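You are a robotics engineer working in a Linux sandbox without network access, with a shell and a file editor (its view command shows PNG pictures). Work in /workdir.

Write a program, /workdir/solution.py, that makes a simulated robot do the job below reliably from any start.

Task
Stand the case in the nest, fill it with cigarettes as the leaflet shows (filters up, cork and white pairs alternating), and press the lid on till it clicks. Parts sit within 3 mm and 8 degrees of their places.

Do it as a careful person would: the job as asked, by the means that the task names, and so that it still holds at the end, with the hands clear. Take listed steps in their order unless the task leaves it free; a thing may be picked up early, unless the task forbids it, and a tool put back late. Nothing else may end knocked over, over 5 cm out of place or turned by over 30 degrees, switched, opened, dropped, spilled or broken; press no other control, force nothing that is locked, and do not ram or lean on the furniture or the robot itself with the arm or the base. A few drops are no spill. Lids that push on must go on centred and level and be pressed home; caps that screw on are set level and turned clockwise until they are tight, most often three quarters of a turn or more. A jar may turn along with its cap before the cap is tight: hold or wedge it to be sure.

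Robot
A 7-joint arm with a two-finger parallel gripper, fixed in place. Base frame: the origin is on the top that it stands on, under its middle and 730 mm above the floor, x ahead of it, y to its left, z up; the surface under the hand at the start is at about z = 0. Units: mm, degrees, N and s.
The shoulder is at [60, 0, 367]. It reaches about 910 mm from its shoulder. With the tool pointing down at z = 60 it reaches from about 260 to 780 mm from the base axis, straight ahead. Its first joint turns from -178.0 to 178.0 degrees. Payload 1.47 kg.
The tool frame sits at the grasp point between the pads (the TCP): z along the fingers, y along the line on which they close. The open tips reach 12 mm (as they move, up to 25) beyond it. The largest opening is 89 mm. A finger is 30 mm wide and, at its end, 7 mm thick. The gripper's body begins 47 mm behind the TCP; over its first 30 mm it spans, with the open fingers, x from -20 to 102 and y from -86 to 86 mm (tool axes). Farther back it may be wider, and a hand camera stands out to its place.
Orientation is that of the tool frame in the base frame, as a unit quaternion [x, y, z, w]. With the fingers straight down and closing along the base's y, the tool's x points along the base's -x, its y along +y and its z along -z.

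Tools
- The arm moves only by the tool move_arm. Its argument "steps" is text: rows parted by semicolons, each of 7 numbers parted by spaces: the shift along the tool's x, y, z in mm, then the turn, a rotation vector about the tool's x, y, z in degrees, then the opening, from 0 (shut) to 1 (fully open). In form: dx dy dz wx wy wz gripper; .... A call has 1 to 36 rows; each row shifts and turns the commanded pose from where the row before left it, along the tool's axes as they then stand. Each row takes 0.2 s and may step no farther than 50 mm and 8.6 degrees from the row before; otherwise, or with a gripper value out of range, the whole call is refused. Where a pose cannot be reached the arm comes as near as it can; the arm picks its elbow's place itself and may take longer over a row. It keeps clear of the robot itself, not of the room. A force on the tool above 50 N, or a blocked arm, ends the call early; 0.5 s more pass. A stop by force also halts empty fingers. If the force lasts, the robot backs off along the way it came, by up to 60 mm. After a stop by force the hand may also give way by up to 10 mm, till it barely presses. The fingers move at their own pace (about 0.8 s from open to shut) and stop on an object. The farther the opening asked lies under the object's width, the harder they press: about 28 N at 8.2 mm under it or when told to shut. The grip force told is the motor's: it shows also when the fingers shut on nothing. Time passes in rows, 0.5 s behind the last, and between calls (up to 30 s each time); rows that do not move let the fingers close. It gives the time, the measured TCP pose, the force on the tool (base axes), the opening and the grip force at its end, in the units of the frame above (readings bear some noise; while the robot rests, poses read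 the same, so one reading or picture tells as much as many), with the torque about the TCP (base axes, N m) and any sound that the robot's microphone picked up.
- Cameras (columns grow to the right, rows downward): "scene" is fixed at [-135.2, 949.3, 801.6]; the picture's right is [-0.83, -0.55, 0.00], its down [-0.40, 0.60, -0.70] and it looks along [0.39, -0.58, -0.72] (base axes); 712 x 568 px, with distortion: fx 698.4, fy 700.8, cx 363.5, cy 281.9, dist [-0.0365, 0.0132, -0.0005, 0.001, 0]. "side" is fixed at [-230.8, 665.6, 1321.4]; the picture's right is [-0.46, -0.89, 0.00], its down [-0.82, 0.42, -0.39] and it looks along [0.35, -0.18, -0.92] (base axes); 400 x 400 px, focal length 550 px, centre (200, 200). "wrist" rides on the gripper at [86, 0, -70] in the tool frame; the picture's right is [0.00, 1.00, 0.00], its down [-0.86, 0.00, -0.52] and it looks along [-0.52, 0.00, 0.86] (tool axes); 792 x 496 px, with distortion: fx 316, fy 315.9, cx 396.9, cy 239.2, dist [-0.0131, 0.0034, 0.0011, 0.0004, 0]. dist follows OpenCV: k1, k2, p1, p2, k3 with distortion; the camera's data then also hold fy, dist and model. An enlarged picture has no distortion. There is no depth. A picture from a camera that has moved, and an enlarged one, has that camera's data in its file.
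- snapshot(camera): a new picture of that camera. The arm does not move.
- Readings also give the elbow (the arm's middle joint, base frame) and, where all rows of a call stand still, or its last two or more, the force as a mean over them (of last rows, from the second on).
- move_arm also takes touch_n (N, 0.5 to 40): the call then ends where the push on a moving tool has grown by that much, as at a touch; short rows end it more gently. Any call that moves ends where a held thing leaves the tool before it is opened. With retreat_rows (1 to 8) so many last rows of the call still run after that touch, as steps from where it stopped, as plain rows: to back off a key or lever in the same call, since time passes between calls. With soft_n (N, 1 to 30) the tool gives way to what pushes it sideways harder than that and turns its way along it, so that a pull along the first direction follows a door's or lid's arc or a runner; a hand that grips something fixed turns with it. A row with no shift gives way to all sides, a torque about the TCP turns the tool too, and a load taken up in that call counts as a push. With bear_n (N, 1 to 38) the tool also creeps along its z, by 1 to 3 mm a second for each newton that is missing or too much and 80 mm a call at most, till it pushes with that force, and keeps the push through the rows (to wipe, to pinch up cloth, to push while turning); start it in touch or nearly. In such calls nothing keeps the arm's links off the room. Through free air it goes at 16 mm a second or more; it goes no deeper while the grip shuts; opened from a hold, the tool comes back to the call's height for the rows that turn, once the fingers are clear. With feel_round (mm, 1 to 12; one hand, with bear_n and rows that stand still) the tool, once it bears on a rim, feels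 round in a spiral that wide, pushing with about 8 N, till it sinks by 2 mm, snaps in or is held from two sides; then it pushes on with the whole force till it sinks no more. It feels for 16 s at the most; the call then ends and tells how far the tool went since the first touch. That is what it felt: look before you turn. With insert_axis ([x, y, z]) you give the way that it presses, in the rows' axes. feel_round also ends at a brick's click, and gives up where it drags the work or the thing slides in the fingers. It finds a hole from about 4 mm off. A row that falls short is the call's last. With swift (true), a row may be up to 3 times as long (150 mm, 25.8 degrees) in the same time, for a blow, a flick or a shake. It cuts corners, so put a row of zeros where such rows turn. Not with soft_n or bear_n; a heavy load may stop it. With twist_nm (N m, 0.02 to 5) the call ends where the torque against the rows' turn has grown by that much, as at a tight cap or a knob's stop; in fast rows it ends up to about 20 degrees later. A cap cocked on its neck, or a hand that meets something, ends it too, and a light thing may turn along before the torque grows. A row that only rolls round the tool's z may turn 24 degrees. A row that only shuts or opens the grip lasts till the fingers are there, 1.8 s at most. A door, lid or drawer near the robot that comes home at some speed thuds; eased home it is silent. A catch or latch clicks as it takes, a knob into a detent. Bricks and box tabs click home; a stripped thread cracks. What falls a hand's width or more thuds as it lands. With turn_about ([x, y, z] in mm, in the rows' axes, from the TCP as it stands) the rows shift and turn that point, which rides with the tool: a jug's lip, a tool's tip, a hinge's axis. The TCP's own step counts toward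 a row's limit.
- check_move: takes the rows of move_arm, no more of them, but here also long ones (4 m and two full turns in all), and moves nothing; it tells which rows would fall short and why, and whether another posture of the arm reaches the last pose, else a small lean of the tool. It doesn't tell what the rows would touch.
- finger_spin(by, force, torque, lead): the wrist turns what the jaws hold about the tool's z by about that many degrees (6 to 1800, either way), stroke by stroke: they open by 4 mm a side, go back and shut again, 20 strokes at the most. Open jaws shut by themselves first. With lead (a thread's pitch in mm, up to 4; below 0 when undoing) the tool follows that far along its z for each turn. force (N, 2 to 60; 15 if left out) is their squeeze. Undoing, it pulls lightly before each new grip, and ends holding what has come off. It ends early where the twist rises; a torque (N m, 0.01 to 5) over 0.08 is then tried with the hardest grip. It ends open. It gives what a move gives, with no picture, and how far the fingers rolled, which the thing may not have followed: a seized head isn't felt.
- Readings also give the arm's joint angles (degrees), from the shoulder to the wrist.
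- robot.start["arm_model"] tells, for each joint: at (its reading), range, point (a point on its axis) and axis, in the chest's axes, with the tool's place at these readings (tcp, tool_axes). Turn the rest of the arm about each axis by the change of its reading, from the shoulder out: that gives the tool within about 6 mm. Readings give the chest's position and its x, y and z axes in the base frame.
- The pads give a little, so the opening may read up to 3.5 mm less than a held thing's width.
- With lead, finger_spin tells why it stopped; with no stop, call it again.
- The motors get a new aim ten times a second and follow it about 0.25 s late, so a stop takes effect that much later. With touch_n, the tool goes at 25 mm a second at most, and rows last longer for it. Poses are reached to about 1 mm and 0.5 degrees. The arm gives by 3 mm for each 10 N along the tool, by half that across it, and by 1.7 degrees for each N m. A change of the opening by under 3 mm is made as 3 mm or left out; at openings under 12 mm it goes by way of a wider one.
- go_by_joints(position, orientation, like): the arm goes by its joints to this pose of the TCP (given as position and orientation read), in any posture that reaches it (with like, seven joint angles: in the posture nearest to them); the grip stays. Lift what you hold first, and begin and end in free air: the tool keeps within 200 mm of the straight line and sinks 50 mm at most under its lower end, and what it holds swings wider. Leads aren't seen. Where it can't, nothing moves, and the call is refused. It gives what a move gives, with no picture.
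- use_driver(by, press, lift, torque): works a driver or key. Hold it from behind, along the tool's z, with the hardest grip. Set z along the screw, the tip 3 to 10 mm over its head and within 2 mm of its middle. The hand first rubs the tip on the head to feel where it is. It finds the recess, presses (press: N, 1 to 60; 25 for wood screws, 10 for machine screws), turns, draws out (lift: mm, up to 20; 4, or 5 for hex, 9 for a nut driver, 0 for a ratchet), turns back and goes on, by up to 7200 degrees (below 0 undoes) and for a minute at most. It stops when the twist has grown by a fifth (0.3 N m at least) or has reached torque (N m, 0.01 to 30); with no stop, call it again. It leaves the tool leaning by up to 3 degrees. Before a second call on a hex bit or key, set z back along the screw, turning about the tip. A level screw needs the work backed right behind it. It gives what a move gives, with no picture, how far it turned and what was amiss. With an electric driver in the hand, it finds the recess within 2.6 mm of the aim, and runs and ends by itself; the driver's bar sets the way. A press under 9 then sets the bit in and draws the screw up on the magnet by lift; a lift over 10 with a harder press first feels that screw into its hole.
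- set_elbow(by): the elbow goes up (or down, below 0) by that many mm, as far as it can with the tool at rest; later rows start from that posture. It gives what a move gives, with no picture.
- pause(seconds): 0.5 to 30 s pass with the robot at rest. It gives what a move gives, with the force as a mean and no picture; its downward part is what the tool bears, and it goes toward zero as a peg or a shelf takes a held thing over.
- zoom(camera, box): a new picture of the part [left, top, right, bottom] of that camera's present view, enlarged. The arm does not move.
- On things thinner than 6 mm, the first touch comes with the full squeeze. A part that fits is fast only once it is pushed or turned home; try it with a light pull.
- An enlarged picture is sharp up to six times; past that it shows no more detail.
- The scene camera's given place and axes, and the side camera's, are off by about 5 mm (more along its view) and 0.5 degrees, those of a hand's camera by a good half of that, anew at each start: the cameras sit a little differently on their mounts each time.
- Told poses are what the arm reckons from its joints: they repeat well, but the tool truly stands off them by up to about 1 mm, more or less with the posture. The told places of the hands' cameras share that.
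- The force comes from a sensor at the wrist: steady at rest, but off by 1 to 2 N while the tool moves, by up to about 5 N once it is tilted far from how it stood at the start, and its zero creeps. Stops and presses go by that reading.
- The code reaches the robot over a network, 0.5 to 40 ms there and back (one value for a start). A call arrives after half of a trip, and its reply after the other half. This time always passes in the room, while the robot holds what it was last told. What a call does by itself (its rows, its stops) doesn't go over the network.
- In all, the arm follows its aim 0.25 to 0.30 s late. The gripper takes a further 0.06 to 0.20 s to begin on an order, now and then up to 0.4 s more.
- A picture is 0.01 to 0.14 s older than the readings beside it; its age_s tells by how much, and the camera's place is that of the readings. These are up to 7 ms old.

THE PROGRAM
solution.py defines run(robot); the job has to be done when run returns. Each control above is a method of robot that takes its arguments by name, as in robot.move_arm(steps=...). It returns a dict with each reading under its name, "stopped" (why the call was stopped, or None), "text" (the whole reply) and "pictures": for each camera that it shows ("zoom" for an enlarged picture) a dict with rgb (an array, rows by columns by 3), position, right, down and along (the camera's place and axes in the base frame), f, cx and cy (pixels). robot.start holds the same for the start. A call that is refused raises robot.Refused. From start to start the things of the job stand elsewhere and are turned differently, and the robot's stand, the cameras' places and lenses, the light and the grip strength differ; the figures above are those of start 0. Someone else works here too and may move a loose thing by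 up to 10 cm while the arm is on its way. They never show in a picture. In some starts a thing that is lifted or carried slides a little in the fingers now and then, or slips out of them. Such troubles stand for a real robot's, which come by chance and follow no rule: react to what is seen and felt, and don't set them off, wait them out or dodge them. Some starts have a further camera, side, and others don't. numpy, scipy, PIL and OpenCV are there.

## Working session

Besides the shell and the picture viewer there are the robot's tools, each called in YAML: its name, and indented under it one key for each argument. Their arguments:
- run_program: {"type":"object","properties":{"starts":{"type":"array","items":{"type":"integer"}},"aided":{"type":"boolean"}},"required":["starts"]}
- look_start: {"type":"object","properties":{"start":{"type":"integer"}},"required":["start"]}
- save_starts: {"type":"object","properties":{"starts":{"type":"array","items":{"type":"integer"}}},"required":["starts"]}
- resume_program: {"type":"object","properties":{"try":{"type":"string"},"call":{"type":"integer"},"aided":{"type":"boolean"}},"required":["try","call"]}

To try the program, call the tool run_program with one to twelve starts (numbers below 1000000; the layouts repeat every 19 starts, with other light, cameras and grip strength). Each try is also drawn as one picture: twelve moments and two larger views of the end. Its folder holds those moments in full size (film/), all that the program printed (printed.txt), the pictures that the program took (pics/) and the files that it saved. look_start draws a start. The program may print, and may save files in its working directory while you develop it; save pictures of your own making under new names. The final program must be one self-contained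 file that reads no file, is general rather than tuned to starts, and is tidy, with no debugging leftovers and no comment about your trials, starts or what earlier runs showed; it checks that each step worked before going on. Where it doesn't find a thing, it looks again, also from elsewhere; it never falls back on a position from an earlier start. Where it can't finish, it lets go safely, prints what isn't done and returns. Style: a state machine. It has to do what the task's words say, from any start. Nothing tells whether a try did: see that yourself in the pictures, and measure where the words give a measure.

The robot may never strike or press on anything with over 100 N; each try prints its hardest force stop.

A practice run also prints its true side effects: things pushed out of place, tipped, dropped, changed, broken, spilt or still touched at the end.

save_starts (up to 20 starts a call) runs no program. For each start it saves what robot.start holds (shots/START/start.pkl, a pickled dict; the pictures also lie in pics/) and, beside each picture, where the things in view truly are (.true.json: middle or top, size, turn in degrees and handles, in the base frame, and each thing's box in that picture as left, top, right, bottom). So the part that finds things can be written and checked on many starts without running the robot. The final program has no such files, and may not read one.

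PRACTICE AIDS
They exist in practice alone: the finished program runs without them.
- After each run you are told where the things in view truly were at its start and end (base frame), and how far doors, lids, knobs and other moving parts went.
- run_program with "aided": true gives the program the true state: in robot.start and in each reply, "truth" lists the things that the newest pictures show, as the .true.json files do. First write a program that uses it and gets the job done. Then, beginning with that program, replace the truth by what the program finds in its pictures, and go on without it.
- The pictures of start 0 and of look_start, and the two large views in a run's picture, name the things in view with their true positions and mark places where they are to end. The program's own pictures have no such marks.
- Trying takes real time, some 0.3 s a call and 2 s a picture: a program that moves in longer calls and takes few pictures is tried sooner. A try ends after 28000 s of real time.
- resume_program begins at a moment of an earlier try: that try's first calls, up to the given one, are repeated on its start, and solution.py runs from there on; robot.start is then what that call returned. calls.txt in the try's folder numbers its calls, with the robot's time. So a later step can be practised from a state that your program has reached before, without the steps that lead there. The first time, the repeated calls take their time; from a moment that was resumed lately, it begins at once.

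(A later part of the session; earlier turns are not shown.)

```bash
cd /workdir/dev && cat p3_shapes.py p8_job.py
```

```text
# ---------------------------------------------------------------- the things

CIGARETTE_LENGTH, CIGARETTE_WIDTH, FILTER_LENGTH = 100.0, 8.0, 30.0
CELL_PITCH, CELL_MOUTH = 12.6, 11.3
CASE_WIDTH, CASE_DEPTH, CASE_SHOULDER, CASE_HEIGHT, CASE_FLOOR = 72.5, 34.8, 60.0, 72.0, 4.0
LID_HEIGHT = 48.0
NEST_FLOOR, NEST_HEIGHT = 14.0, 36.0
BOARD_TOP, RACK_TOP = 11.0, 46.0
HALF_TURN = flat_pose(0, 0, 0, 180)
CASE_SEAT = flat_pose(0, 0, NEST_FLOOR, 0)
LID_SEAT = flat_pose(0, 0, CASE_SHOULDER, 0)
# The leaflet's pattern, by column and row, in the order of its steps.
CELLS = {(column, row): "white" if column % 2 else "cork" for column in (-2, 0, 2, -1, 1) for row in (-1, 1)}


def rectangle(x, y, z, at=(0, 0)):
    corners = [(at[0] + i * x / 2, at[1] + j * y / 2, z) for i, j in ((-1, -1), (1, -1), (1, 1), (-1, 1))]
    return list(zip(corners, corners[1:] + corners[:1]))


def posts(x, y, z_low, z_high):
    return [((i * x / 2, j * y / 2, z_low), (i * x / 2, j * y / 2, z_high)) for i in (-1, 1) for j in (-1, 1)]


class Grasp:
    """A way to hold a thing, from the tool's axes and the middle of the finger tips in the thing's frame.

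    tool is where the hand goes, held is where it is once the fingers have shut. With a skew the two differ:
    the hand comes in aslant, and the pads tip the thing as they shut."""

    def __init__(self, axes, tips, width, worth, play=16, skew=0):
        self.held = pose(axes, tips - axes[:, 2] * finger_reach(width))
        pads = pose(place=(0, 0, finger_reach(width) - 9))
        self.tool = self.held @ pads @ pose(turn([skew, 0, 0])) @ inverse(pads) if skew else self.held
        self.width, self.opening, self.worth, self.skew = width, min(width + play, FULL_OPENING), worth, skew


def points_along(edges):
    """Rows of a point and a direction, spread along straight edges."""
    rows = []
    for a, b in np.array(edges, float):
        length = np.linalg.norm(b - a)
        rows += [np.r_[a + (b - a) / length * along, (b - a) / length]
                 for along in np.linspace(1.8, length - 1.8, max(2, int(length / 2.5)))]
    return np.array(rows).reshape(-1, 6)


class Shape:
    """What a thing looks like: solid blocks, painted patches and sharp edges, all in its own frame."""

    rests = [np.eye(4)]
    twins = [np.eye(4), HALF_TURN]
    floors = (0, 0)
    telltale = None

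    def __init__(self, name, solids, spacing, edges=(), mark=None):
        self.name = name
        self.boxes = [box for box, _ in solids]
        self.corners = np.vstack([box.corners() for box in self.boxes])
        self.middle = (self.corners.min(0) + self.corners.max(0)) / 2
        self.radius = np.linalg.norm(self.corners - self.middle, axis=1).max()
        self.upended = pose(turn([180, 0, 0]), 2 * self.middle * (0, 1, 1))
        self.patches = {}
        for box, paint in solids:
            for points, normal, area in box.faces(spacing):
                bare = np.min([other.distance(points + normal * 0.5) for other in self.boxes], axis=0) > 0
                for point in points[bare]:
                    self.add_patch(point, normal * area, mark(point, normal, paint) if mark else paint)
        self.sharp_edges = self.all_edges = points_along(edges)

    def add_patch(self, point, facing, paint):
        """A spot of paint; facing is its normal times its weight."""
        if paint:
            self.patches.setdefault(paint, []).append(np.r_[point, facing])

    def add_apron(self, x, y, spacing, paint):
        """Expect that paint on the table along a rectangle round the thing."""
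        for a, b in np.array(rectangle(x, y, 0)):
            for point in np.linspace(a, b, int(np.linalg.norm(b - a) / spacing), endpoint=False):
                self.add_patch(point, UP * spacing ** 2, paint)

    def solids(self, frame):
        return [box.at(frame) for box in self.boxes]

    def outline(self, eye, rough):
        """Points on the edges, and the edges' directions there; rounded edges serve for a rough fit only."""
        return np.hsplit(self.all_edges if rough else self.sharp_edges, 2)

    def pinched(self, across, opening):
        """The shape as it looks between fingers that have shut to that opening, along the direction across."""
        axis, scale, shape = np.abs(across).argmax(), np.ones(6), copy.copy(self)
        scale[axis] = np.clip(opening / np.ptp(self.corners[:, axis]), 0.94, 1)
        middle = np.r_[self.middle, 0, 0, 0]
        shape.sharp_edges = shape.all_edges = (self.sharp_edges - middle) * scale + middle
        shape.boxes = [Box(*(np.array([box.low, box.high]) - self.middle) * scale[:3] + self.middle)
                       for box in self.boxes]
        return shape

    def centre(self, frame):
        return carry(frame, self.middle)

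    def nearest_twin(self, frame, other):
        """Of the poses that look the same as frame, the one that is turned least from the other."""
        return min((frame @ twin for twin in self.twins), key=lambda twin: gap(twin, other)[1])

    def resting(self, rest, x, y, yaw, floor=0.0):
        """The pose in which it lies on the floor in the way of rest, with its middle over x, y."""
        frame = flat_pose(0, 0, 0, yaw) @ rest
        return shifted(frame, np.r_[[x, y] - self.centre(frame)[:2], floor - carry(frame, self.corners)[:, 2].min()])


class Packet(Shape):
    """The case or its lid. The frame is in the middle of the lower end, with x along the width."""

    rests = [np.eye(4), pose(turn([90, 0, 0])), pose(turn([0, 90, 0])), pose(turn([180, 0, 0]))]
    floors = (0, BOARD_TOP + 1)
    telltale = ("navy or gold", 35, 55)
    squeeze = 9

    def grasps(self):
        """The ways to take it by two opposite faces of its blue part."""
        body, grasps = self.boxes[0], []
        variants = [*itertools.product((11, 17, 25, 32), (0, -9, 9), (16, 8), (0,)),
                    *itertools.product((17, 24), (0,), (20,), (-14, -7, 7, 14))]
        for axis, side, angle in itertools.product(range(3), (-1, 1), np.arange(0, 360, 7.5)):
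            across, width = np.eye(3)[axis] * side, np.ptp(self.corners[:, axis])
            ahead = turn(across * angle) @ np.eye(3)[axis - 1]
            axes = np.c_[np.cross(across, ahead), across, ahead]
            surface = body.middle - ahead * (body.half / np.maximum(np.abs(ahead), 1e-6)).min()
            for depth, aside, play, skew in variants:
                tips = surface + ahead * depth + axes[:, 0] * aside
                tips[axis] = self.middle[axis]
                worth = (2, 0, -6)[axis] - abs(depth - 25) / 4 - abs(aside) / 3 - (play < 16) * 4 - abs(skew)
                grasps.append(Grasp(axes, tips, width, worth, play, skew))
        return grasps


class Cigarette(Shape):
    """Its frame is at the lit end, with z towards the filter."""

    rests = [pose(turn([90, 0, 0]))]
    twins = [flat_pose(0, 0, 0, angle) for angle in range(0, 360, 15)]
    squeeze = 3

    def __init__(self, kind):
        super().__init__(kind + " cigarette", [(block(7, 7, 0, CIGARETTE_LENGTH), None)], 50)
        self.kind = kind

    def grasps(self):
        """The ways to take it: from an end, near an end with a corner of the fingers, or across."""
        ways = [(pitch, UP * (CIGARETTE_LENGTH - 18), 0, 16) for pitch in (0, 10, 20, 30, 45, -15, -30)]
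        for pitch, beyond, play in itertools.product((35, 45, 55, 65, -45, -55), (3, 1.7), (16, 8)):
            tips = np.sign(pitch) * (level(0) * beyond - 15 * hand_axes(0, pitch)[:, 0]) + UP * (CIGARETTE_LENGTH - 14)
            ways.append((pitch, tips, 2 * beyond - 14 - (play < 16) * 4, play))
        for height, pitch, play in itertools.product((55, 70, 85, 96, 104), (90, -90), (16, 8)):
            tips = UP * height + 3 * hand_axes(0, pitch)[:, 2]
            ways.append((pitch, tips, -10 - (height - 50) / 15 - (play < 16) * 4, play))
        turns = [end @ twin for end in (np.eye(4), self.upended) for twin in self.twins]
        return [Grasp(frame[:3, :3] @ hand_axes(0, pitch), carry(frame, tips), CIGARETTE_WIDTH, worth, play)
                for frame in turns for pitch, tips, worth, play in ways]

    def squared(self, frame):
        """The same pose, rolled so that its y axis is level."""
        return pose(turn([0, 0, bearing(frame[:3, 2])]) @ turn([0, tilt(frame), 0]), frame[:3, 3])

    def outline(self, eye, rough):
        radius, ahead = CIGARETTE_WIDTH / 2, bearing(eye)
        spread = np.degrees(np.arccos(min(1, radius / np.hypot(*eye[:2]))))
        points = [level(ahead + side * spread) * radius + UP * z for side in (-1, 1) for z in np.arange(2, 99, 2.5)]
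        directions = [UP] * len(points)
        for z in (0, CIGARETTE_LENGTH - FILTER_LENGTH, CIGARETTE_LENGTH):
            end_seen = (z == 0 and eye[2] < 0) or (z == CIGARETTE_LENGTH and eye[2] > z)
            for angle in ahead + np.linspace(-55, 55, 19) + 180 * end_seen:
                points.append(level(angle) * radius + UP * z)
                directions.append(level(angle + 90))
        return np.array(points), np.array(directions)


def cell_seat(column, row):
    """The pose of a cigarette in a cell, in the case's frame."""
    return pose(place=(column * CELL_PITCH, row * CELL_PITCH / 2, CASE_FLOOR))


def make_case():
    def mark(point, normal, paint):
        label = paint == "blue" and abs(normal[1]) > 0.5 and abs(point[0]) < 29 and 16 < point[2] < 37
        return "label" if label else paint

    edges = rectangle(CASE_WIDTH, CASE_DEPTH, 0) + rectangle(CASE_WIDTH, CASE_DEPTH, CASE_SHOULDER)
    edges += posts(CASE_WIDTH, CASE_DEPTH, 0, CASE_SHOULDER) + rectangle(66.1, 28.2, CASE_SHOULDER)
    edges += posts(66.1, 28.2, CASE_SHOULDER, 69) + rectangle(64.2, 26.3, CASE_HEIGHT)
    for cell in CELLS:
        edges += rectangle(CELL_MOUTH, CELL_MOUTH, CASE_HEIGHT, cell_seat(*cell)[:2, 3])
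    solids = [(block(CASE_WIDTH, CASE_DEPTH, 0, CASE_SHOULDER), "blue"),
              (block(66, 28, CASE_SHOULDER, CASE_HEIGHT), "gold")]
    return Packet("case", solids, 6, edges, mark)


def make_lid():
    def mark(point, normal, paint):
        if abs(normal[1]) > 0.5 and abs(point[0]) < 29 and 29 < point[2] < 38:
            return "print"
        if abs(normal[1]) > 0.5 and abs(point[0]) < 5 and 7 < point[2] < 21:
            return None
        return "hollow" if normal[2] < -0.5 else paint

    edges = rectangle(CASE_WIDTH, CASE_DEPTH, 0) + rectangle(CASE_WIDTH, CASE_DEPTH, LID_HEIGHT)
    edges += posts(CASE_WIDTH, CASE_DEPTH, 0, LID_HEIGHT)
    lid = Packet("lid", [(block(CASE_WIDTH, CASE_DEPTH, 0, LID_HEIGHT), "blue")], 6, edges, mark)
    for side, x, z in itertools.product((-1, 1), (-2, 2), (11, 14, 17)):
        lid.add_patch((x, side * CASE_DEPTH / 2, z), (0, side * 70, 0), "gold")
    return lid


def make_nest():
    edges = rectangle(90.7, 53, NEST_HEIGHT) + rectangle(79.3, 41.4, NEST_HEIGHT)
    nest = Shape("nest", [(block(140, 96, 0, 12), "grey"), (block(90.7, 53, 12, NEST_HEIGHT), "grey")], 9, edges)
    nest.all_edges = points_along(edges + rectangle(139.4, 95.4, 11.5))
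    nest.telltale = ("grey", 20, 100)
    nest.add_apron(175, 131, 12, "table")
    return nest


def make_stand(kind):
    rows, places = {"cork": ((-40, 40), (-55, 0, 55)), "white": ((40,), (-75, -25, 25, 75))}[kind]
    solids, edges = [(block(210, 160, 0, BOARD_TOP), "wood")], rectangle(210, 160, BOARD_TOP)
    for row in rows:
        solids.append((block(places[-1] * 2 + 40, 24, BOARD_TOP, RACK_TOP, (0, row)), "wood"))
        edges += rectangle(places[-1] * 2 + 40, 24, RACK_TOP, (0, row))
    stand = Shape(kind + " stand", solids, 14, edges)
    stand.add_apron(245, 195, 16, "table")
    stand.kind, stand.twins, stand.telltale = kind, Shape.twins[:len(rows)], ("wood", 15, 150)
    stand.slots = [flat_pose(x, y, BOARD_TOP, 0) for y in rows for x in places]
    for slot, z, angle in itertools.product(stand.slots, range(44, 100, 8), (0, 90, 180, 270)):
        paint = FILTER_PAINT[kind] if z > CIGARETTE_LENGTH - FILTER_LENGTH else "paper"
        stand.add_patch(carry(slot, UP * z), level(angle) * 250, paint + " stick")
    return stand


def make_leaflet():
    """Its frame is at the middle of the lower edge, with y towards the back."""
    sheet = pose(turn([-27.3, 0, 0]))
    solids = [(Box((-210, 0, 0), (210, 5, 298), sheet), None), (Box((-210, 0, 0), (210, 190, 5)), None)]
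    leaflet = Shape("leaflet", solids, 200)
    for x, z in itertools.product(np.arange(-222, 223, 12), np.arange(-18, 320, 12)):
        edge = min(210 - abs(x), z, 298 - z)
        if z > 0 and abs(edge) < 19:
            leaflet.add_patch(carry(sheet, (x, 0, z)), -sheet[:3, 1] * 144, "paper" if edge > 0 else "not paper")
        elif z < 0:
            leaflet.add_patch((x, z, 0), UP * 144, "table")
        elif x % 36 == 6 and z % 36 == 6:
            leaflet.add_patch(carry(sheet, (x, 0, z)), -sheet[:3, 1] * 400, "paper")
    return leaflet


FILTER_PAINT = {"cork": "cork", "white": "paper"}
CASE, LID, NEST, LEAFLET = make_case(), make_lid(), make_nest(), make_leaflet()
LID_MOUTH = Shape("mouth", [(LID.boxes[0], None)], 50, rectangle(66.7, 29, 0))
STANDS = {kind: make_stand(kind) for kind in FILTER_PAINT}
CIGARETTES = {kind: Cigarette(kind) for kind in FILTER_PAINT}




# ---------------------------------------------------------------- the job

PATIENCE = 14
PRESS_FORCES = (12, 18, 24, 31, 38)


class Errand:
    """A thing that is to go to a seat: a pose in the target, or in the base frame if there is no target.

    It is lined up at each of the heights over the seat, has to get within enough of the seat,
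    and may fall by as much as drop if the fingers have no room to go lower."""

    def __init__(self, thing, target, seat, heights, enough, drop=0, sight=None):
        self.thing, self.target, self.seat, self.sight = thing, target, seat, sight
        self.heights, self.enough, self.drop = heights, enough, drop
        self.grasp, self.failures = None, 0

    @classmethod
    def aside(cls, thing, goal):
        """The errand of setting a thing down on the table, or a cigarette into a rack."""
        racked = isinstance(thing.shape, Cigarette) and tilt(goal) < 45
        return cls(thing, None, goal, [55], 22) if racked else cls(thing, None, goal, [40], 30)

    def over(self, height):
        return raised(self.target.frame @ self.seat if self.target else self.seat, height)

    def tool_over(self, height):
        return self.over(height) @ inverse(self.thing.local)

    def height(self):
        """How far the thing is over its seat."""
        return self.thing.frame[2, 3] - self.over(0)[2, 3]

    def goals(self):
        return [self.over(self.drop) @ twin for twin in self.thing.shape.twins]

    def adopt(self, goal):
        """Of the seat's twins, settle on the one that goes with this goal."""
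        self.seat = self.seat @ inverse(self.over(self.drop)) @ goal


class Job:
    """The state machine. Each state is a method that returns the next state.
< truncated lines 310-312 >
...long as it is not done they go by fetch, deliver (or shove) and carry_on.
    A setback leads to recover, and from there to park or put_down if the held thing cannot be delivered."""

    def __init__(self, robot):
        self.robot, self.arm, self.bench = robot, Arm(robot), Bench()
        self.planner = Planner(self.arm, self.bench)
        self.eyes = Eyes(robot, self.arm, self.bench, self.planner)
        self.errand, self.calibrated, self.inspected = None, False, False
        self.progress = self.tries = self.presses = 0

    def run(self):
        state = self.survey
        while state and self.tries < 2 * PATIENCE:
            try:
                state = state()
            except (Setback, self.robot.Refused, ValueError) as setback:
                print(f"{state.__name__}: {setback}")
                self.tries += 1
                state = self.recover
        self.report()

    def note_progress(self, steps):
        if steps > self.progress:
            self.progress, self.tries, self.planner.whim = steps, 0, 0

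    # ---- states

    def survey(self):
        """Find all things roughly."""
        bench, eyes, scene = self.bench, self.eyes, self.eyes.lenses["scene"].frame
        watched = scene[:3, 3] - scene[:3, 2] * scene[2, 3] / scene[2, 2]
        bench.things = []
        self.arm.opening = FULL_OPENING
        self.arm.slide(UP * max(0, HIGH - self.arm.tool[2, 3]))
        views = eyes.survey(bearing(watched - self.arm.kinematics.shoulder) + 20 * np.sin(2.0 * self.tries))
        stands = find_stands(views, (*watched[:2], 800))
        if not stands:
            raise Setback("the stands are not to be found")
        middle = np.mean([frame[:2, 3] for frame in stands.values()], axis=0)
        leaflet = find_leaflet(views, (*middle, 450))
        if leaflet is None:
            raise Setback("the leaflet is not to be found")
        bench.leaflet = bench.add(LEAFLET, leaflet)
        bench.stands = [bench.add(STANDS[kind], frame) for kind, frame in stands.items()]
        bench.cigarettes = [bench.add(CIGARETTES[stand.shape.kind], stand.frame @ slot, stand)
                            for stand in bench.stands for slot in stand.shape.slots]
        for stand in bench.stands:
            views += eyes.scan(stand.centre)
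        found = []
        for shape in (NEST, CASE, LID):
            guesses = bench.suggestions(Thing(shape, None), views, (*middle, 550))
            if not guesses:
                raise Setback(f"the {shape.name} is not to be found")
            found.append(bench.add(shape, guesses[0]))
        bench.nest, bench.case, bench.lid = found
        bench.ground = Ground(views, bench.obstacles())
        return self.calibrate

    def calibrate(self):
        """Learn how the cameras sit, then measure the things that the hand will come near."""
        bench = self.bench
        self.eyes.calibrate()
        bench.case.sure = bench.lid.sure = False
        for thing in (*bench.stands, bench.lid):
            self.eyes.locate(thing)
        self.calibrated = True
        return self.seat_case

    def seat_case(self):
        bench = self.bench
        self.eyes.update(bench.nest, bench.case)
        if bench.sits(bench.case):
            return self.fill
        self.errand = Errand(bench.case, bench.nest, CASE_SEAT, [58, 33], 10)
        return self.fetch

    def fill(self):
        bench, shoulder = self.bench, self.arm.kinematics.shoulder
        self.eyes.update(*bench.stands, *bench.cigarettes)
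        filling = bench.filling()
        self.note_progress(1 + len(filling))
        empty = [cell for cell in CELLS if cell not in filling]
        if not empty:
            return self.cover if self.inspected else self.inspect
        self.inspected = False
        mouths = {cell: carry(bench.case.frame @ cell_seat(*cell), UP * (CASE_HEIGHT - CASE_FLOOR + 1))
                  for cell in empty if cell[0] == empty[0][0]}
        cell = min(mouths, key=lambda cell: np.linalg.norm(mouths[cell] - shoulder))
        spare = [thing for thing in bench.cigarettes
                 if thing.shape.kind == CELLS[cell] and thing not in filling.values()]
        spare.sort(key=lambda thing: (thing.snags, thing.base in bench.stands, np.linalg.norm(thing.centre - shoulder)))
        self.errand = Errand(spare[0], bench.case, cell_seat(*cell), [114, 76], 54, drop=41, sight=mouths[cell])
        return self.fetch

    def inspect(self):
        """Before the lid hides them: see that all cigarettes stand in their cells with their filters up."""
        self.eyes.inspect()
        self.inspected = True
        if len(self.bench.filling()) < len(CELLS):
            raise Setback("a cigarette is missed in its cell, and needs a closer look")
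        return self.cover

    def cover(self):
        """Put the lid on and press it. It is taken off again only if it neither goes home nor clicks."""
        bench, clicked = self.bench, self.arm.clicks
        self.eyes.locate(bench.lid)
        home = bench.sits(bench.lid)
        if bench.sits(bench.lid, 9.5, 8):
            if self.presses < (1 if home and clicked else 3):
                return self.press
            if home or clicked:
                return self.finish
        self.errand = Errand(bench.lid, bench.case, LID_SEAT, [80, 54], 6)
        return self.fetch

    def press(self):
        """Press on the middle of the lid with the shut fingers, harder and harder till it clicks."""
        arm, lid = self.arm, self.bench.lid
        above = carry(lid.frame, UP * LID_HEIGHT) + UP * (finger_reach(0) + 15)
        tools = [pose(hand_axes(bearing(lid.frame[:3, 0]) + angle), above) for angle in range(0, 360, 90)]
        arm.open_to(0)
        self.travel(*sorted(tools[::2], key=self.planner.strain), *tools[1::2])
        if arm.slide(-UP * 22, 2.5, touch_n=4):
            raise Setback("the fingers did not meet the lid")
        self.presses += 1
        for force in PRESS_FORCES:
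            arm.follow([arm.aim] * 8, bear_n=force)
            if arm.clicks:
                break
        arm.slide(UP * 60)
        arm.open_to(FULL_OPENING)
        return self.cover

    def finish(self):
        """Get the hand well clear."""
        self.arm.slide(UP * max(0, 300 - self.arm.tool[2, 3]))

    def carry_on(self):
        """With empty fingers: go through the steps from the first, unless too many tries have failed."""
        if self.tries > PATIENCE:
            return self.finish
        return self.seat_case if self.calibrated else self.survey

    def fetch(self):
        """Pick up the errand's thing. If no grasp serves for its seat, it is to be set down in a handier way first."""
        errand, thing = self.errand, self.errand.thing
        self.tries += 1
        plan = self.planner.choose(thing, errand.goals(), errand.sight)
        if plan:
            errand.adopt(plan[1])
        else:
            options = itertools.product((False, True), self.planner.waystations(thing))
            plan = next(filter(None, (self.planner.choose(thing, goals, skew=skew) for skew, goals in options)), None)
            if not plan:
                return self.shove
            errand = self.errand = Errand.aside(thing, plan[1])
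        errand.grasp = plan[0]
        self.pick(thing, errand.grasp)
        self.arm.clicks = self.presses = 0
        return self.deliver

    def shove(self):
        """The errand's thing cannot be taken where it lies. If it is a cigarette, push it into the open."""
        arm, thing = self.arm, self.errand.thing
        stroke = isinstance(thing.shape, Cigarette) and thing.base is None and self.planner.stroke(thing)
        if not stroke:
            thing.sure, thing.snags = False, thing.snags + 1
            raise Setback(f"the {thing.shape.name} cannot be taken")
        start, end = stroke
        arm.opening = 0
        self.travel(backed(start, APPROACH / 2))
        arm.follow(line(arm.aim, start, 5) + line(start, end, 5), touch_n=4)
        thing.frame, thing.sure = shifted(thing.frame, (arm.tool - start)[:3, 3] * (1, 1, 0)), False
        arm.slide(-arm.tool[:3, 2] * APPROACH)
        return self.carry_on

    def deliver(self):
        """Bring the held thing into its seat and let go."""
        bench, errand, thing = self.bench, self.errand, self.errand.thing
        self.lower()
        self.let_go()
        if errand.target is bench.case and isinstance(thing.shape, Cigarette):
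            thing.put(errand.over(0), bench.case)
            self.eyes.confirm(thing, np.vstack([thing.corners[1::2], bench.case.solids()[-1].corners()]), IN_A_CELL, 2)
        return self.carry_on

    def recover(self):
        """Get the hand clear and go on from what the setback has left."""
        arm, bench, errand, thing = self.arm, self.bench, self.errand, self.bench.held
        self.planner.whim += 2
        if thing and not arm.holding:
            thing.put(raised(thing.frame, -thing.corners[:, 2].min()))
            bench.held, thing.sure = None, False
        arm.slide(UP * np.clip(280 - arm.tool[2, 3], 0, 60), 15)
        if not bench.held:
            return self.carry_on
        errand.failures += 1
        if errand.target and errand.failures <= 2:
            self.eyes.update(errand.target)
            goal = self.planner.placing(errand.goals(), errand.grasp)
            if goal is not None and (errand.target is bench.nest or bench.sits(bench.case)):
                errand.adopt(goal)
                return self.deliver
        return self.park

    def park(self):
        """Set the held thing down, to begin with it anew."""
        errand, thing = self.errand, self.errand.thing
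        for goals in self.planner.waystations(thing) if errand.failures <= 4 else ():
            goal = self.planner.placing(goals, errand.grasp)
            if goal is not None:
                self.errand = Errand.aside(thing, goal)
                self.errand.grasp, self.errand.failures = errand.grasp, errand.failures
                return self.deliver
        return self.put_down

    def put_down(self):
        """Lower the held thing where it is till it touches, and let go."""
        self.arm.slide(-UP * self.bench.held.corners[:, 2].min(), 4, touch_n=3)
        self.let_go()
        return self.carry_on

    def report(self):
        """Print what is not done."""
        bench, undone = self.bench, []
        if not (self.calibrated and bench.sits(bench.case)):
            undone.append("the case is not in the nest")
        missing = len(CELLS) - (len(bench.filling()) if self.calibrated else 0)
        if missing:
            undone.append(f"{missing} of the cells have no cigarette of their kind")
        if not (self.calibrated and bench.sits(bench.lid) and self.arm.clicks):
            undone.append("the lid has not clicked home")
        print("Not done: " + "; ".join(undone) if undone else "Done: the case is filled and shut.")

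    # ---- handling

    def travel(self, *goals):
        """Go to the first of the goals to which there is a free way."""
        if not self.planner.go(goals):
            self.planner.go_home()
            if not self.planner.go(goals):
                raise Setback("there is no free way")

    def pick(self, thing, grasp):
        arm, bench, shape, rise = self.arm, self.bench, thing.shape, thing.rise
        arm.opening = grasp.opening
        self.travel(backed(thing.frame @ grasp.tool, APPROACH))
        self.eyes.confirm(thing, thing.corners, IN_THE_RACK if thing.base in bench.stands else JUST_SEEN, 4)
        tool = thing.frame @ grasp.tool
        lined_up, near = backed(tool, APPROACH - 12), backed(tool, 3)
        arm.follow(line(arm.aim, lined_up, 5) + line(lined_up, near, 5), touch_n=5)
        arrived = gap(arm.tool, near)[0] < 2.5 and arm.move(tool)
        if not (arrived and arm.grip(grasp.width, shape.squeeze)):
            thing.sure = False
            self.withdraw(grasp)
            raise Setback(f"the fingers {'missed' if arrived else 'met something on their way to'} the {shape.name}")
        across = arm.tool[:3, 1]
        thing.put(shifted(tool, across * (across @ (arm.tool - tool)[:3, 3])) @ inverse(grasp.held), arm)
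        bench.held = thing
        if not arm.slide(UP * rise, 15):
            raise Setback(f"the {shape.name} does not come free")

    def lower(self):
        """Line the held thing up over its seat, and lower it till it touches or the fingers have no more room."""
        arm, errand = self.arm, self.errand
        self.travel(errand.tool_over(errand.heights[0]))
        for offset in (0, 1.8, -1.8, 3.2, -3.2):
            for height in errand.heights[-1 if offset else 0:]:
                self.line_up(height)
            boxes, balls = self.bench.obstacles(), sweep_balls(errand.grasp.opening, errand.grasp.width)
            ends = range(-1, errand.drop + 1, 2)
            end = next((end for end in ends if room([errand.tool_over(end)], balls, boxes) > 4), ends[-1])
            aside = offset * level(bearing(np.cross(arm.tool[:3, 1], UP)))
            start, inside, last = (shifted(errand.tool_over(z), aside) for z in (height, height - 16, end))
            arm.follow([start] + line(start, inside, 2) + line(inside, last, 5), touch_n=4)
            if errand.thing is self.bench.lid and errand.enough <= errand.height() < 16:
                self.feel_way()
            if errand.height() < errand.enough:
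                return
            arm.slide(UP * (start[2, 3] - arm.tool[2, 3]), 10)
        if errand.target:
            errand.target.sure = False
        raise Setback(f"the {errand.thing.shape.name} does not go in")

    def feel_way(self):
        """The lid rests on the case's collar: feel round till it sinks over it."""
        self.arm.follow([self.arm.aim] * 2, bear_n=9, feel_round=4, insert_axis=(-self.arm.tool[2, :3]).tolist())

    def line_up(self, height):
        """Bring the held thing to that height over its seat, and look till it is seen to be there."""
        arm, errand = self.arm, self.errand
        for _ in range(4):
            expected = errand.tool_over(height)
            free = arm.move(expected, 5, touch_n=3)
            if not free:
                arm.slide(UP * 10)
            if not self.eyes.compare(errand.target) and errand.target:
                raise Setback(f"the {errand.thing.shape.name} cannot be made out in the fingers")
            if free and gap(expected, errand.tool_over(height))[0] < 3:
                arm.move(errand.tool_over(height))
                return
        raise Setback(f"the {errand.thing.shape.name} cannot be lined up")

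    def let_go(self):
        thing, self.bench.held = self.bench.held, None
        thing.put(thing.frame)
        thing.sure = False
        self.withdraw(self.errand.grasp)

    def withdraw(self, grasp):
        self.arm.open_to(grasp.opening)
        self.arm.slide(-self.arm.tool[:3, 2] * APPROACH)


def run(robot):
    Job(robot).run()
```

```bash
cd /workdir/dev && cat p5_bench.py p7_eyes.py
```

```text
# ---------------------------------------------------------------- the bench


class Thing:
    """A thing of the job, with its pose as last seen; sure is cleared when that pose is in doubt.

    It moves along with its base, which is the thing that it stands in, or the arm.
    snags counts the times that no way was found to take it."""

    def __init__(self, shape, frame, base=None):
        self.shape, self.sure, self.snags = shape, True, 0
        self.put(frame, base)

    def put(self, frame, base=None):
        self.base = base
        self.frame = frame

    @property
    def frame(self):
        return self.base.frame @ self.local if self.base else self.local

    @frame.setter
    def frame(self, frame):
        self.local = inverse(self.base.frame) @ frame if self.base else frame

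    @property
    def centre(self):
        return self.shape.centre(self.frame)

    @property
    def corners(self):
        return carry(self.frame, self.shape.corners)

    @property
    def rise(self):
        """How far it has to be lifted to come free."""
        rim = self.base.corners[:, 2].max() if isinstance(self.base, Thing) else 0
        return max(50, rim + 15 - self.corners[:, 2].min())

    def solids(self):
        return self.shape.solids(self.frame)

    def rides(self, other):
        return self.base is other or (isinstance(self.base, Thing) and self.base.rides(other))


class Ground:
    """A map of the table top: how far round each spot it is bare, and how high other things are heaped."""

    def __init__(self, views, known):
        ticks = np.arange(-950, 951, 10.0)
        self.grid = np.stack(np.meshgrid(ticks, ticks, [0.0], indexing="ij"), -1)[:, :, 0]
        witnesses = votes = 0
        for view in views:
            shown = view.shows(self.grid, blinds=[box.grown(6) for box in known])
            witnesses, votes = witnesses + shown, votes + shown * (view.sample("table", view.project(self.grid)) > 0)
        self.bare = 10 * cv2.distanceTransform(np.uint8(votes > 0), cv2.DIST_L2, 3)
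        heaped = cv2.morphologyEx(np.uint8((witnesses > 0) & (votes == 0)), cv2.MORPH_OPEN, np.ones((3, 3)))
        self.heap = np.minimum(20 * cv2.distanceTransform(heaped, cv2.DIST_L2, 3), 55)

    def depth(self, points):
        """How deep the points reach into a heap."""
        cells = np.clip(np.round((points[:, :2] + 950) / 10).astype(int), 0, len(self.heap) - 1)
        return max(0, (self.heap[cells[:, 0], cells[:, 1]] - points[:, 2]).max())


class Bench:
    """All that is known about the things round the robot, and which of them is in the fingers."""

    def __init__(self):
        self.things, self.cigarettes, self.stands = [], [], []
        self.leaflet = self.nest = self.case = self.lid = self.ground = self.held = None

    def add(self, shape, frame, base=None):
        self.things.append(Thing(shape, frame, base))
        return self.things[-1]

    def pack(self, thing):
        """The thing with all that moves along with it."""
        return [other for other in self.things if thing and (other is thing or other.rides(thing))]

    def bulk(self, thing):
        """The blocks of the thing's pack, in its own frame."""
        return [box.at(inverse(thing.frame)) for other in self.pack(thing) for box in other.solids()]

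    def obstacles(self, *ignored):
        standing = [thing for thing in self.things if thing.sure or not isinstance(thing.shape, Cigarette)]
        ignored = [*ignored, *self.pack(self.held)]
        return ROBOT_STAND + [box for thing in standing if thing not in ignored for box in thing.solids()]

    def screens(self):
        """The blocks that are tall enough to hide a thing altogether."""
        return ROBOT_STAND + [box.grown(12) for box in self.leaflet.solids()]

    def rivals(self, thing):
        """The other things that are known for sure and that might be taken for this one."""
        return [other for other in self.things
                if other not in (thing, self.leaflet) and other.sure and other.shape.telltale == thing.shape.telltale]

    def suggestions(self, thing, views, area):
        """Rough poses for a thing that is sought, leaving out what is known to be something else."""
        masks = [box.grown(3) for other in self.rivals(thing) for box in other.solids()]
        if not isinstance(thing.shape, Cigarette):
            return suggest(thing.shape, [view.without(masks) for view in views], area, self.screens())
        views = [view.without(masks + self.leaflet.solids()[:1]) for view in views]
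        found = stick_candidates(thing.shape, views, area, self.screens())
        found += [polish(thing.shape, seat, judge_of(thing.shape, views), IN_THE_RACK) for _, seat in self.seats(thing)]
        return distinct(thing.shape, [fit for fit in found if self.admits(thing, fit[0])], views, 0.3)

    def seats(self, thing):
        """The free places that the thing can sit in, each as the thing that has it and as a pose."""
        seats = {CASE: [(self.nest, CASE_SEAT)], LID: [(self.case, LID_SEAT)]}.get(thing.shape, [])
        if isinstance(thing.shape, Cigarette):
            seats = [(self.case, cell_seat(*cell)) for cell in CELLS]
            seats += [(stand, slot) for stand in self.stands for slot in stand.shape.slots]
        seats = [(base, base.frame @ seat) for base, seat in seats]
        return [(base, seat) for base, seat in seats
                if all(gap(seat, other.frame)[0] > 6 for other in self.rivals(thing))]

    def seats_near(self, thing):
        return [seat for _, seat in self.seats(thing) if np.linalg.norm(seat[:2, 3] - thing.centre[:2]) < 70]

    def settle(self, thing, frame):
        """Note where a thing has been seen, and with that what it sits in."""
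        thing.put(frame)
        thing.sure = True
        for base, seat in self.seats(thing):
            if enters(thing.shape, frame, seat):
                thing.put(frame, base)
        if thing is self.case and self.sits(thing):
            thing.frame = levelled(frame, CASE_HEIGHT)

    def anchor(self, target):
        """Give the nest, or the case in it, the height that it must have: a single view trades height for distance."""
        target.frame = raised(target.frame, NEST_FLOOR * (target is self.case) - target.frame[2, 3])

    def admits(self, thing, frame):
        """Whether the thing can be in that pose: it may stand in a seat, but it cannot lie inside anything else."""
        holders = [base for base, seat in self.seats(thing)
                   if any(enters(thing.shape, frame @ end, seat) for end in (np.eye(4), thing.shape.upended))]
        nested = self.pack(thing) + [other for other, holder in itertools.product(self.things, holders)
                                     if other is holder or holder.rides(other)]
        others = [other for other in self.things if other.sure and other not in nested]
        if isinstance(thing.shape, Cigarette):
            axis = carry(frame, STATIONS[:, None] * UP)
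            solids = ROBOT_STAND + [box for other in others for box in other.solids()]
            return all(box.distance(axis).min() > -7 and box.distance(axis).mean() > 3 for box in solids)
        solids = [box for other in others if other not in self.cigarettes for box in other.solids()]
        return all(box.distance(thing.shape.centre(frame)) > 6 for box in solids)

    def sits(self, thing, within=5, slant=5):
        """Whether the case or the lid is in its seat, less than within above it and leaning by less than slant."""
        errors = [seat_error(thing.frame, seat) for base, seat in self.seats(thing) if base is thing.base]
        return any(above < within and leaning < slant for _, above, leaning in errors)

    def filling(self):
        """The cigarettes that are down in a cell of their kind, by cell."""
        inside = [thing for thing in self.cigarettes if thing.sure and thing.base is self.case]
        return {cell: thing for thing, (cell, kind) in itertools.product(inside, CELLS.items())
                if thing.shape.kind == kind and max(seat_error(thing.local, cell_seat(*cell))[:2]) < 5}

    def free_spots(self, shoulder, thing, count=3):
        """Bare places within easy reach where the thing can be set down."""
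        grid = self.ground.grid.reshape(-1, 3)
        radius = np.linalg.norm(grid[:, :2] - shoulder[:2], axis=1)
        handy = (radius > 330) & (radius < 640)
        grid, radius, bare = grid[handy], radius[handy], self.ground.bare.ravel()[handy]
        spare = np.min([box.distance(grid) for box in self.obstacles(thing)] + [bare + 10], axis=0)
        detour = np.linalg.norm(grid - self.nest.centre, axis=1)
        worth = np.minimum(spare, 120) - 0.2 * np.abs(radius - 480) - 0.03 * detour
        worth[spare < thing.shape.radius + 12] = -np.inf
        spots = []
        while len(spots) < count and worth.max() > -np.inf:
            spots.append(grid[worth.argmax()])
            worth[np.linalg.norm(grid - spots[-1], axis=1) < 80] = -np.inf
        return spots


def seat_error(frame, seat):
    """How far a pose is from a seat: sideways, upwards, and in the angle of its upright axis."""
    frame = inverse(seat) @ frame
    return np.hypot(*frame[:2, 3]), frame[2, 3], tilt(frame)


def enters(shape, frame, seat):
    """Whether a thing in that pose is in the seat, be it only part of the way."""
    aside, above, leaning = seat_error(frame, seat)
    play, slant = (5, 6) if isinstance(shape, Cigarette) else (12, 12)
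    return aside < play and -5 < above < 28 and leaning < slant


def around(place, by):
    return [place + by * np.array(corner) for corner in itertools.product((-1, 1), repeat=2)]


def find_stands(views, area):
    """The poses of the two stands, by kind; empty where they are not both seen."""
    places = likely_places(views, "wood", 15, 150, area, 6)
    found = [[search(shape, views, around(place, 20), 14, keep=2)[0] for place in places] for shape in STANDS.values()]
    pairs = [pair for pair in itertools.product(*found) if 150 < gap(pair[0][0], pair[1][0])[0] < 750]
    best = max(pairs, key=lambda pair: pair[0][1] + pair[1][1], default=())
    stands = {kind: frame for kind, (frame, _) in zip(STANDS, best) if paint_match(STANDS[kind], frame, views) > 0.27}
    return stands if len(stands) == len(STANDS) else {}


def identify_stand(shape, guess, views, others):
    """The pose of a stand in the neighbourhood of the guess that fits the views best, with its share of good edges."""
    places = [guess[:2, 3], *likely_places(views, "wood", 15, 150, (*guess[:2, 3], 150), 2)]
    fits = search(shape, views, [near for place in places for near in around(place, 20)], 14, keep=5)
    for hunt, twins in ((12, [np.eye(4)]), (4, Shape.twins)):
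        fits = [fit_edges(shape, frame @ twin, views, ON_THE_TABLE, hunt, others, wobble=2 * WOBBLE)
                for frame, _ in fits for twin in twins]
    return max(fits, key=lambda fit: merit(shape, fit, views, others))


def find_leaflet(views, area):
    places = [near for place in likely_places(views, "paper", 100, 250, area, 2) for near in around(place, 45)]
    found = search(LEAFLET, views, places, 28, keep=3)
    return next((frame for frame, _ in found if paint_match(LEAFLET, frame, views) > 0.45), None)


def distinct(shape, found, views, least):
    """Of scored poses, the best one at each place, if it matches the views that well; the best come first."""
    kept = []
    for frame, _ in sorted(found, key=lambda result: -result[1]):
        apart = all(np.linalg.norm(shape.centre(frame) - shape.centre(other)) > 25 for other in kept)
        if apart and match(shape, frame, views) > least:
            kept.append(frame)
    return kept


def suggest(shape, views, area, blinds):
    """Rough poses of a loose thing, one for each place where the views may show it."""
    paint, height, size = shape.telltale
    places = likely_places(views, paint, height, size, area, 8, blinds)
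    found = [search(shape, views, around(place, 20) if size > 120 else [place], 11, shape.floors, keep=1)[0]
             for place in places]
    return distinct(shape, found, views, 0.15)


def stick_candidates(shape, views, area, blinds):
    """Scored poses of a cigarette that may lie or lean anywhere, on the table or on another thing."""
    return [search_stick(shape, views, np.r_[place, height], 5)
            for height, count in ((4, 8), (15, 4), (30, 3), (50, 2), (90, 2), (118, 1))
            for place in likely_places(views, "streak", height, 22, area, count, blinds)]


# ---------------------------------------------------------------- looking


class Eyes:
    """Takes pictures, and keeps the poses of the things on the bench up to date."""

    def __init__(self, robot, arm, bench, planner):
        self.robot, self.arm, self.bench, self.planner = robot, arm, bench, planner
        self.cameras = {"wrist": Camera(), "scene": Camera()}
        self.lenses = {name: View(robot.start["pictures"][name], camera) for name, camera in self.cameras.items()}
        self.mount = inverse(arm.tool) @ self.lenses["wrist"].told

    def view(self, name, picture):
        arm = self.arm
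        hand = hand_boxes(arm.width) if name == "scene" else finger_boxes(arm.width) + HAND_BODY[:1]
        blinds = [box.at(arm.tool) for box in hand]
        if name == "scene":
            links = arm.kinematics.links(arm.joints)
            blinds += [Box(ball[:3] - 0.8 * ball[3], ball[:3] + 0.8 * ball[3]) for ball in links]
        return View(picture, self.cameras[name], blinds)

    def past_load(self, view):
        """The view with what the fingers hold blanked out."""
        return view.without([box.grown(1.5) for thing in self.bench.pack(self.bench.held) for box in thing.solids()])

    def wide(self, name="wrist"):
        return self.past_load(self.view(name, self.robot.snapshot(camera=name)["pictures"][name]))

    def close(self, points, margin, name="wrist"):
        """An enlarged view of the points, with margin mm round them."""
        lens = self.lenses[name]
        eye = self.arm.tool @ self.mount @ lens.camera.offset if name == "wrist" else lens.frame
        pixels = lens.project(points, eye)
        border = margin * lens.focal / np.linalg.norm(points.mean(0) - eye[:3, 3])
        size = lens.size * np.clip(((np.ptp(pixels, axis=0) + 2 * border) / lens.size).max(), 1 / 6, 1)
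        corner = np.clip((pixels.min(0) + pixels.max(0) - size) / 2, 0, lens.size - size)
        reply = self.robot.zoom(camera=name, box=[int(value) for value in (*corner, *(corner + size))])
        return self.view(name, reply["pictures"]["zoom"])

    def visit(self, target, distance, count, turns=(-50, 50, 0, -100, 100), pitch=0):
        """Stop at up to count places from which the hand's camera sees the target."""
        held = self.bench.held
        if held:
            distance += carry(held.local, held.shape.corners)[:, 2].max()
        if self.arm.joints[6] < 0:
            turns = [-angle for angle in turns]
        if self.planner.whim:
            turns = turns + self.planner.random.uniform(-40, 40) * np.ones(len(turns))
        stops = 0
        for _ in range(2):
            for tools in self.planner.viewpoints(target, distance, turns, pitch):
                if stops < count and self.planner.go(tools, spare=22):
                    stops += 1
                    yield
            if stops:
                return
            self.planner.go_home()

    def scan(self, target):
        """Wide views of the table round the target."""
        return [self.wide() for _ in self.visit(np.r_[target[:2], 30], 290, 2, (-45, 45, 0, -90, 90))]

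    def study(self, thing, margin):
        """Enlarged views of the place where the thing is thought to be."""
        corners = np.vstack([other.corners for other in self.bench.pack(thing)])
        stops = self.visit(thing.centre, max(150, corners[:, 2].max() + 100) - thing.centre[2], 2)
        return [self.past_load(self.close(corners, margin)) for _ in stops]

    def survey(self, azimuth):
        """Wide views of the whole work place, from which the cameras' colours are learnt too."""
        views = []
        for angle in (-35, 0, 35):
            self.planner.go_home(azimuth + angle)
            views.append(self.wide())
        self.cameras["wrist"].table = table_colour(views)
        views.append(self.wide("scene"))
        self.cameras["scene"].table = table_colour(views[-1:])
        return views

    def calibrate(self):
        """Measure the nest from all sides, and with it how the hand's camera really sits."""
        nest, camera = self.bench.nest, self.cameras["wrist"]
        stops = itertools.chain(self.visit(nest.centre, 125, 3, (-110, 0, 110, -60, 60)),
                                self.visit(nest.centre, 110, 2, (-60, 60, 0, -120, 120), pitch=22))
        views = [self.close(nest.corners, 14) for _ in stops]
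        if len(views) < 3:
            raise Setback("the nest cannot be seen from enough sides")
        frame, share = fit_camera(NEST, nest.centre[:2], views)
        if share < 0.65 or match(NEST, frame, views) < 0.5:
            camera.offset = np.eye(4)
            raise Setback("the nest is not where it was seen")
        nest.frame = frame
        self.calibrate_scene()

    def calibrate_scene(self):
        """Shift the scene camera so that it sees the nest where the hand's camera does."""
        nest, camera = self.bench.nest, self.cameras["scene"]
        view = self.close(nest.corners, 35, "scene")
        seen = search(NEST, [view], [nest.centre[:2]], 9, keep=1)[0][0]
        camera.offset = inverse(view.told) @ shifted(view.frame, nest.centre - NEST.centre(seen))
        fit_edges(NEST, nest.frame, [view], FIXED, 5, camera=camera)
        camera.doubt = (1, 1, 1, 0.03, 0.03, 0.1)

    def measure_stand(self, stand):
        shape, views, others = stand.shape, self.scan(stand.centre), self.bench.obstacles(stand)
        if not views:
            return None
        frame, share = fit = identify_stand(shape, stand.frame, views, others)
        good = share > 0.4 and merit(shape, fit, views, others) > 1.55
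        return shape.nearest_twin(frame, stand.frame) if good else None

    def measure_block(self, thing):
        """The pose of the nest, the case or the lid. The last two look alike, so a poor fit is tried for the other."""
        bench, shape, views = self.bench, thing.shape, self.study(thing, 28)
        if not views:
            return None
        double = {CASE: bench.lid, LID: bench.case}.get(shape)
        others = bench.obstacles(thing, *[double] * bool(double and not double.sure))
        admits = functools.partial(bench.admits, thing)
        frame, share = fit = identify(shape, thing.frame, views, others, admits, bench.seats_near(thing))
        worth = merit(shape, fit, views, others)
        if double and not double.sure and share < 0.75:
            rival = identify(double.shape, frame, views, others, functools.partial(bench.admits, double))
            if merit(double.shape, rival, views, others) > max(1.9, worth):
                bench.settle(double, rival[0])
                return None
        return shape.nearest_twin(frame, thing.frame) if share > 0.72 or (share > 0.55 and worth > 1.65) else None

    def measure_cigarette(self, thing):
        """The pose of a cigarette that stands in a hole near by, or lies or leans there."""
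        bench, shape, views = self.bench, thing.shape, self.study(thing, 45)
        if not views:
            return None
        others, taken = bench.obstacles(thing), [box for other in bench.rivals(thing) for box in other.solids()]
        seats = sorted(bench.seats_near(thing), key=lambda seat: -match(shape, seat, views, others))
        masked = [view.without([box.grown(2) for box in taken]) for view in views]
        guesses = [thing.frame, *seats[:2], search_stick(shape, masked, thing.centre, 12)[0]]
        fits = [identify_stick(shape, guess, views, others) for guess in guesses]
        worth = functools.partial(open_merit, shape, views=views, others=others)
        fits = [fit for fit in fits if fit[1] > 0.62 and worth(fit) > 1.75 and bench.admits(thing, fit[0])]
        return max(fits, key=worth)[0] if fits else None

    def examine(self, thing, guess):
        """Look closely at the place of the guess, and once more if the thing shows far from it; True if it is there."""
        before, thing.frame = thing.frame, guess
        measure = self.measure_block
        if isinstance(thing.shape, Cigarette) or thing in self.bench.stands:
            measure = self.measure_stand if thing in self.bench.stands else self.measure_cigarette
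        frame = measure(thing)
        if frame is not None and np.linalg.norm(thing.shape.centre(frame) - thing.centre) > 30:
            thing.frame = frame
            frame = measure(thing)
        if frame is None:
            thing.frame = before
        else:
            self.bench.settle(thing, frame)
        return frame is not None

    def locate(self, thing):
        """Find the thing: where it was last seen, else where its base has gone, else near by, else anywhere."""
        bench, thing.sure = self.bench, False
        racked = thing.base in bench.stands
        if not racked and self.examine(thing, thing.frame):
            return
        if thing.base:
            before = thing.frame
            self.locate(thing.base)
            if (racked or gap(before, thing.frame)[0] > 5) and self.examine(thing, thing.frame):
                return
        near, middle = thing.centre, bench.nest.centre
        everywhere = [stand.centre for stand in bench.stands] + [middle]
        for targets, area in (([near], (*near[:2], 220)), (everywhere, (*middle[:2], 600))):
            views = [view for target in targets for view in self.scan(target)] + [self.wide("scene")]
            for guess in bench.suggestions(thing, views, area)[:3]:
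                if self.examine(thing, thing.shape.nearest_twin(guess, thing.frame)):
                    return
        raise Setback(f"the {thing.shape.name} is not to be found")

    def update(self, *things):
        """Locate those of the things that are in doubt."""
        for thing in things:
            if not thing.sure:
                self.locate(thing)

    def recognise(self, thing, view, doubt, hunt, least=20):
        """Refine the pose of a thing that should be in the view.

        False if it is not there, None if fewer than least points of its outline can show."""
        views, others = [self.past_load(view)], self.bench.obstacles(thing)
        if len(visible_outline(thing.shape, thing.frame, views[0], others, False, 0)[0]) < least:
            return None
        frame, share = fit = refine(thing.shape, thing.frame, views, doubt, hunt, others)
        thing.sure = share > 0.45 and open_merit(thing.shape, fit, views, others) > 1.3
        if thing.sure:
            thing.frame = frame
        return thing.sure

    def confirm(self, thing, points, doubt, hunt):
        """Look closely at the points, and refine the pose of the thing; a setback if it is not there."""
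        if not self.recognise(thing, self.close(points, 8 + 2 * hunt), doubt, hunt):
            thing.sure = False
            raise Setback(f"the {thing.shape.name} is not where it was seen")

    def inspect(self):
        """Look at the case from two sides, and doubt each cigarette whose filter's end is missed over its cell."""
        bench, views = self.bench, self.study(self.bench.case, 12)
        bench.anchor(bench.case)
        bench.case.sure = any(self.recognise(bench.case, view, IN_PLACE, 2.5) for view in views)
        if not bench.case.sure:
            raise Setback("the case is not where it was seen")
        for thing in bench.filling().values():
            others = bench.obstacles(thing)
            swayed = [shifted(thing.frame, shift) for shift in itertools.product((-2, 0, 2), (-2, 0, 2), (0,))]
            thing.sure = any(min(filter_end(frame, [view], others) for view in views) >= 0 for frame in swayed)

    def align_scene(self, target, view):
        """Shift the scene camera so that it sees the target where that is. Gives the share of good edges."""
        camera, before = view.camera, view.camera.offset
        others = self.bench.obstacles(target)
        share = fit_edges(target.shape, target.frame, [self.past_load(view)], FIXED, 2.5, others, camera=camera)[1]
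        if share <= 0.55:
            camera.offset = before
        return share

    def compare(self, target):
        """Measure where the target under the held thing is, if there is one, and how that thing sits in the fingers.

        False if it cannot be made out."""
        thing, others = self.bench.held, self.bench.obstacles()
        points = np.vstack([thing.corners] + ([target.solids()[-1].corners()] if target else []))
        views = [self.close(points, 8)]
        if target:
            self.bench.anchor(target)
            seen = self.recognise(target, views[0], IN_PLACE, 2.5, least=60)
            scene = self.close(points, 10, "scene")
            share = self.align_scene(target, scene)
            views += [scene] * bool(share > 0.55)
            target.sure = seen or share > (0.42 if seen is None else 0.55)
            if not target.sure:
                raise Setback(f"the {target.shape.name} is not where it was seen")
        shape = thing.shape.pinched(thing.local[1, :3], self.arm.width)
        for doubt, least in ((IN_THE_FINGERS, 0.45), (FREE, 0.6)):
            frame, share = refine(shape, thing.frame, views, doubt, 5, others, backed(self.arm.tool, -15), WOBBLE / 2)
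            if share > least:
                thing.frame = frame
                return True
        return False
```

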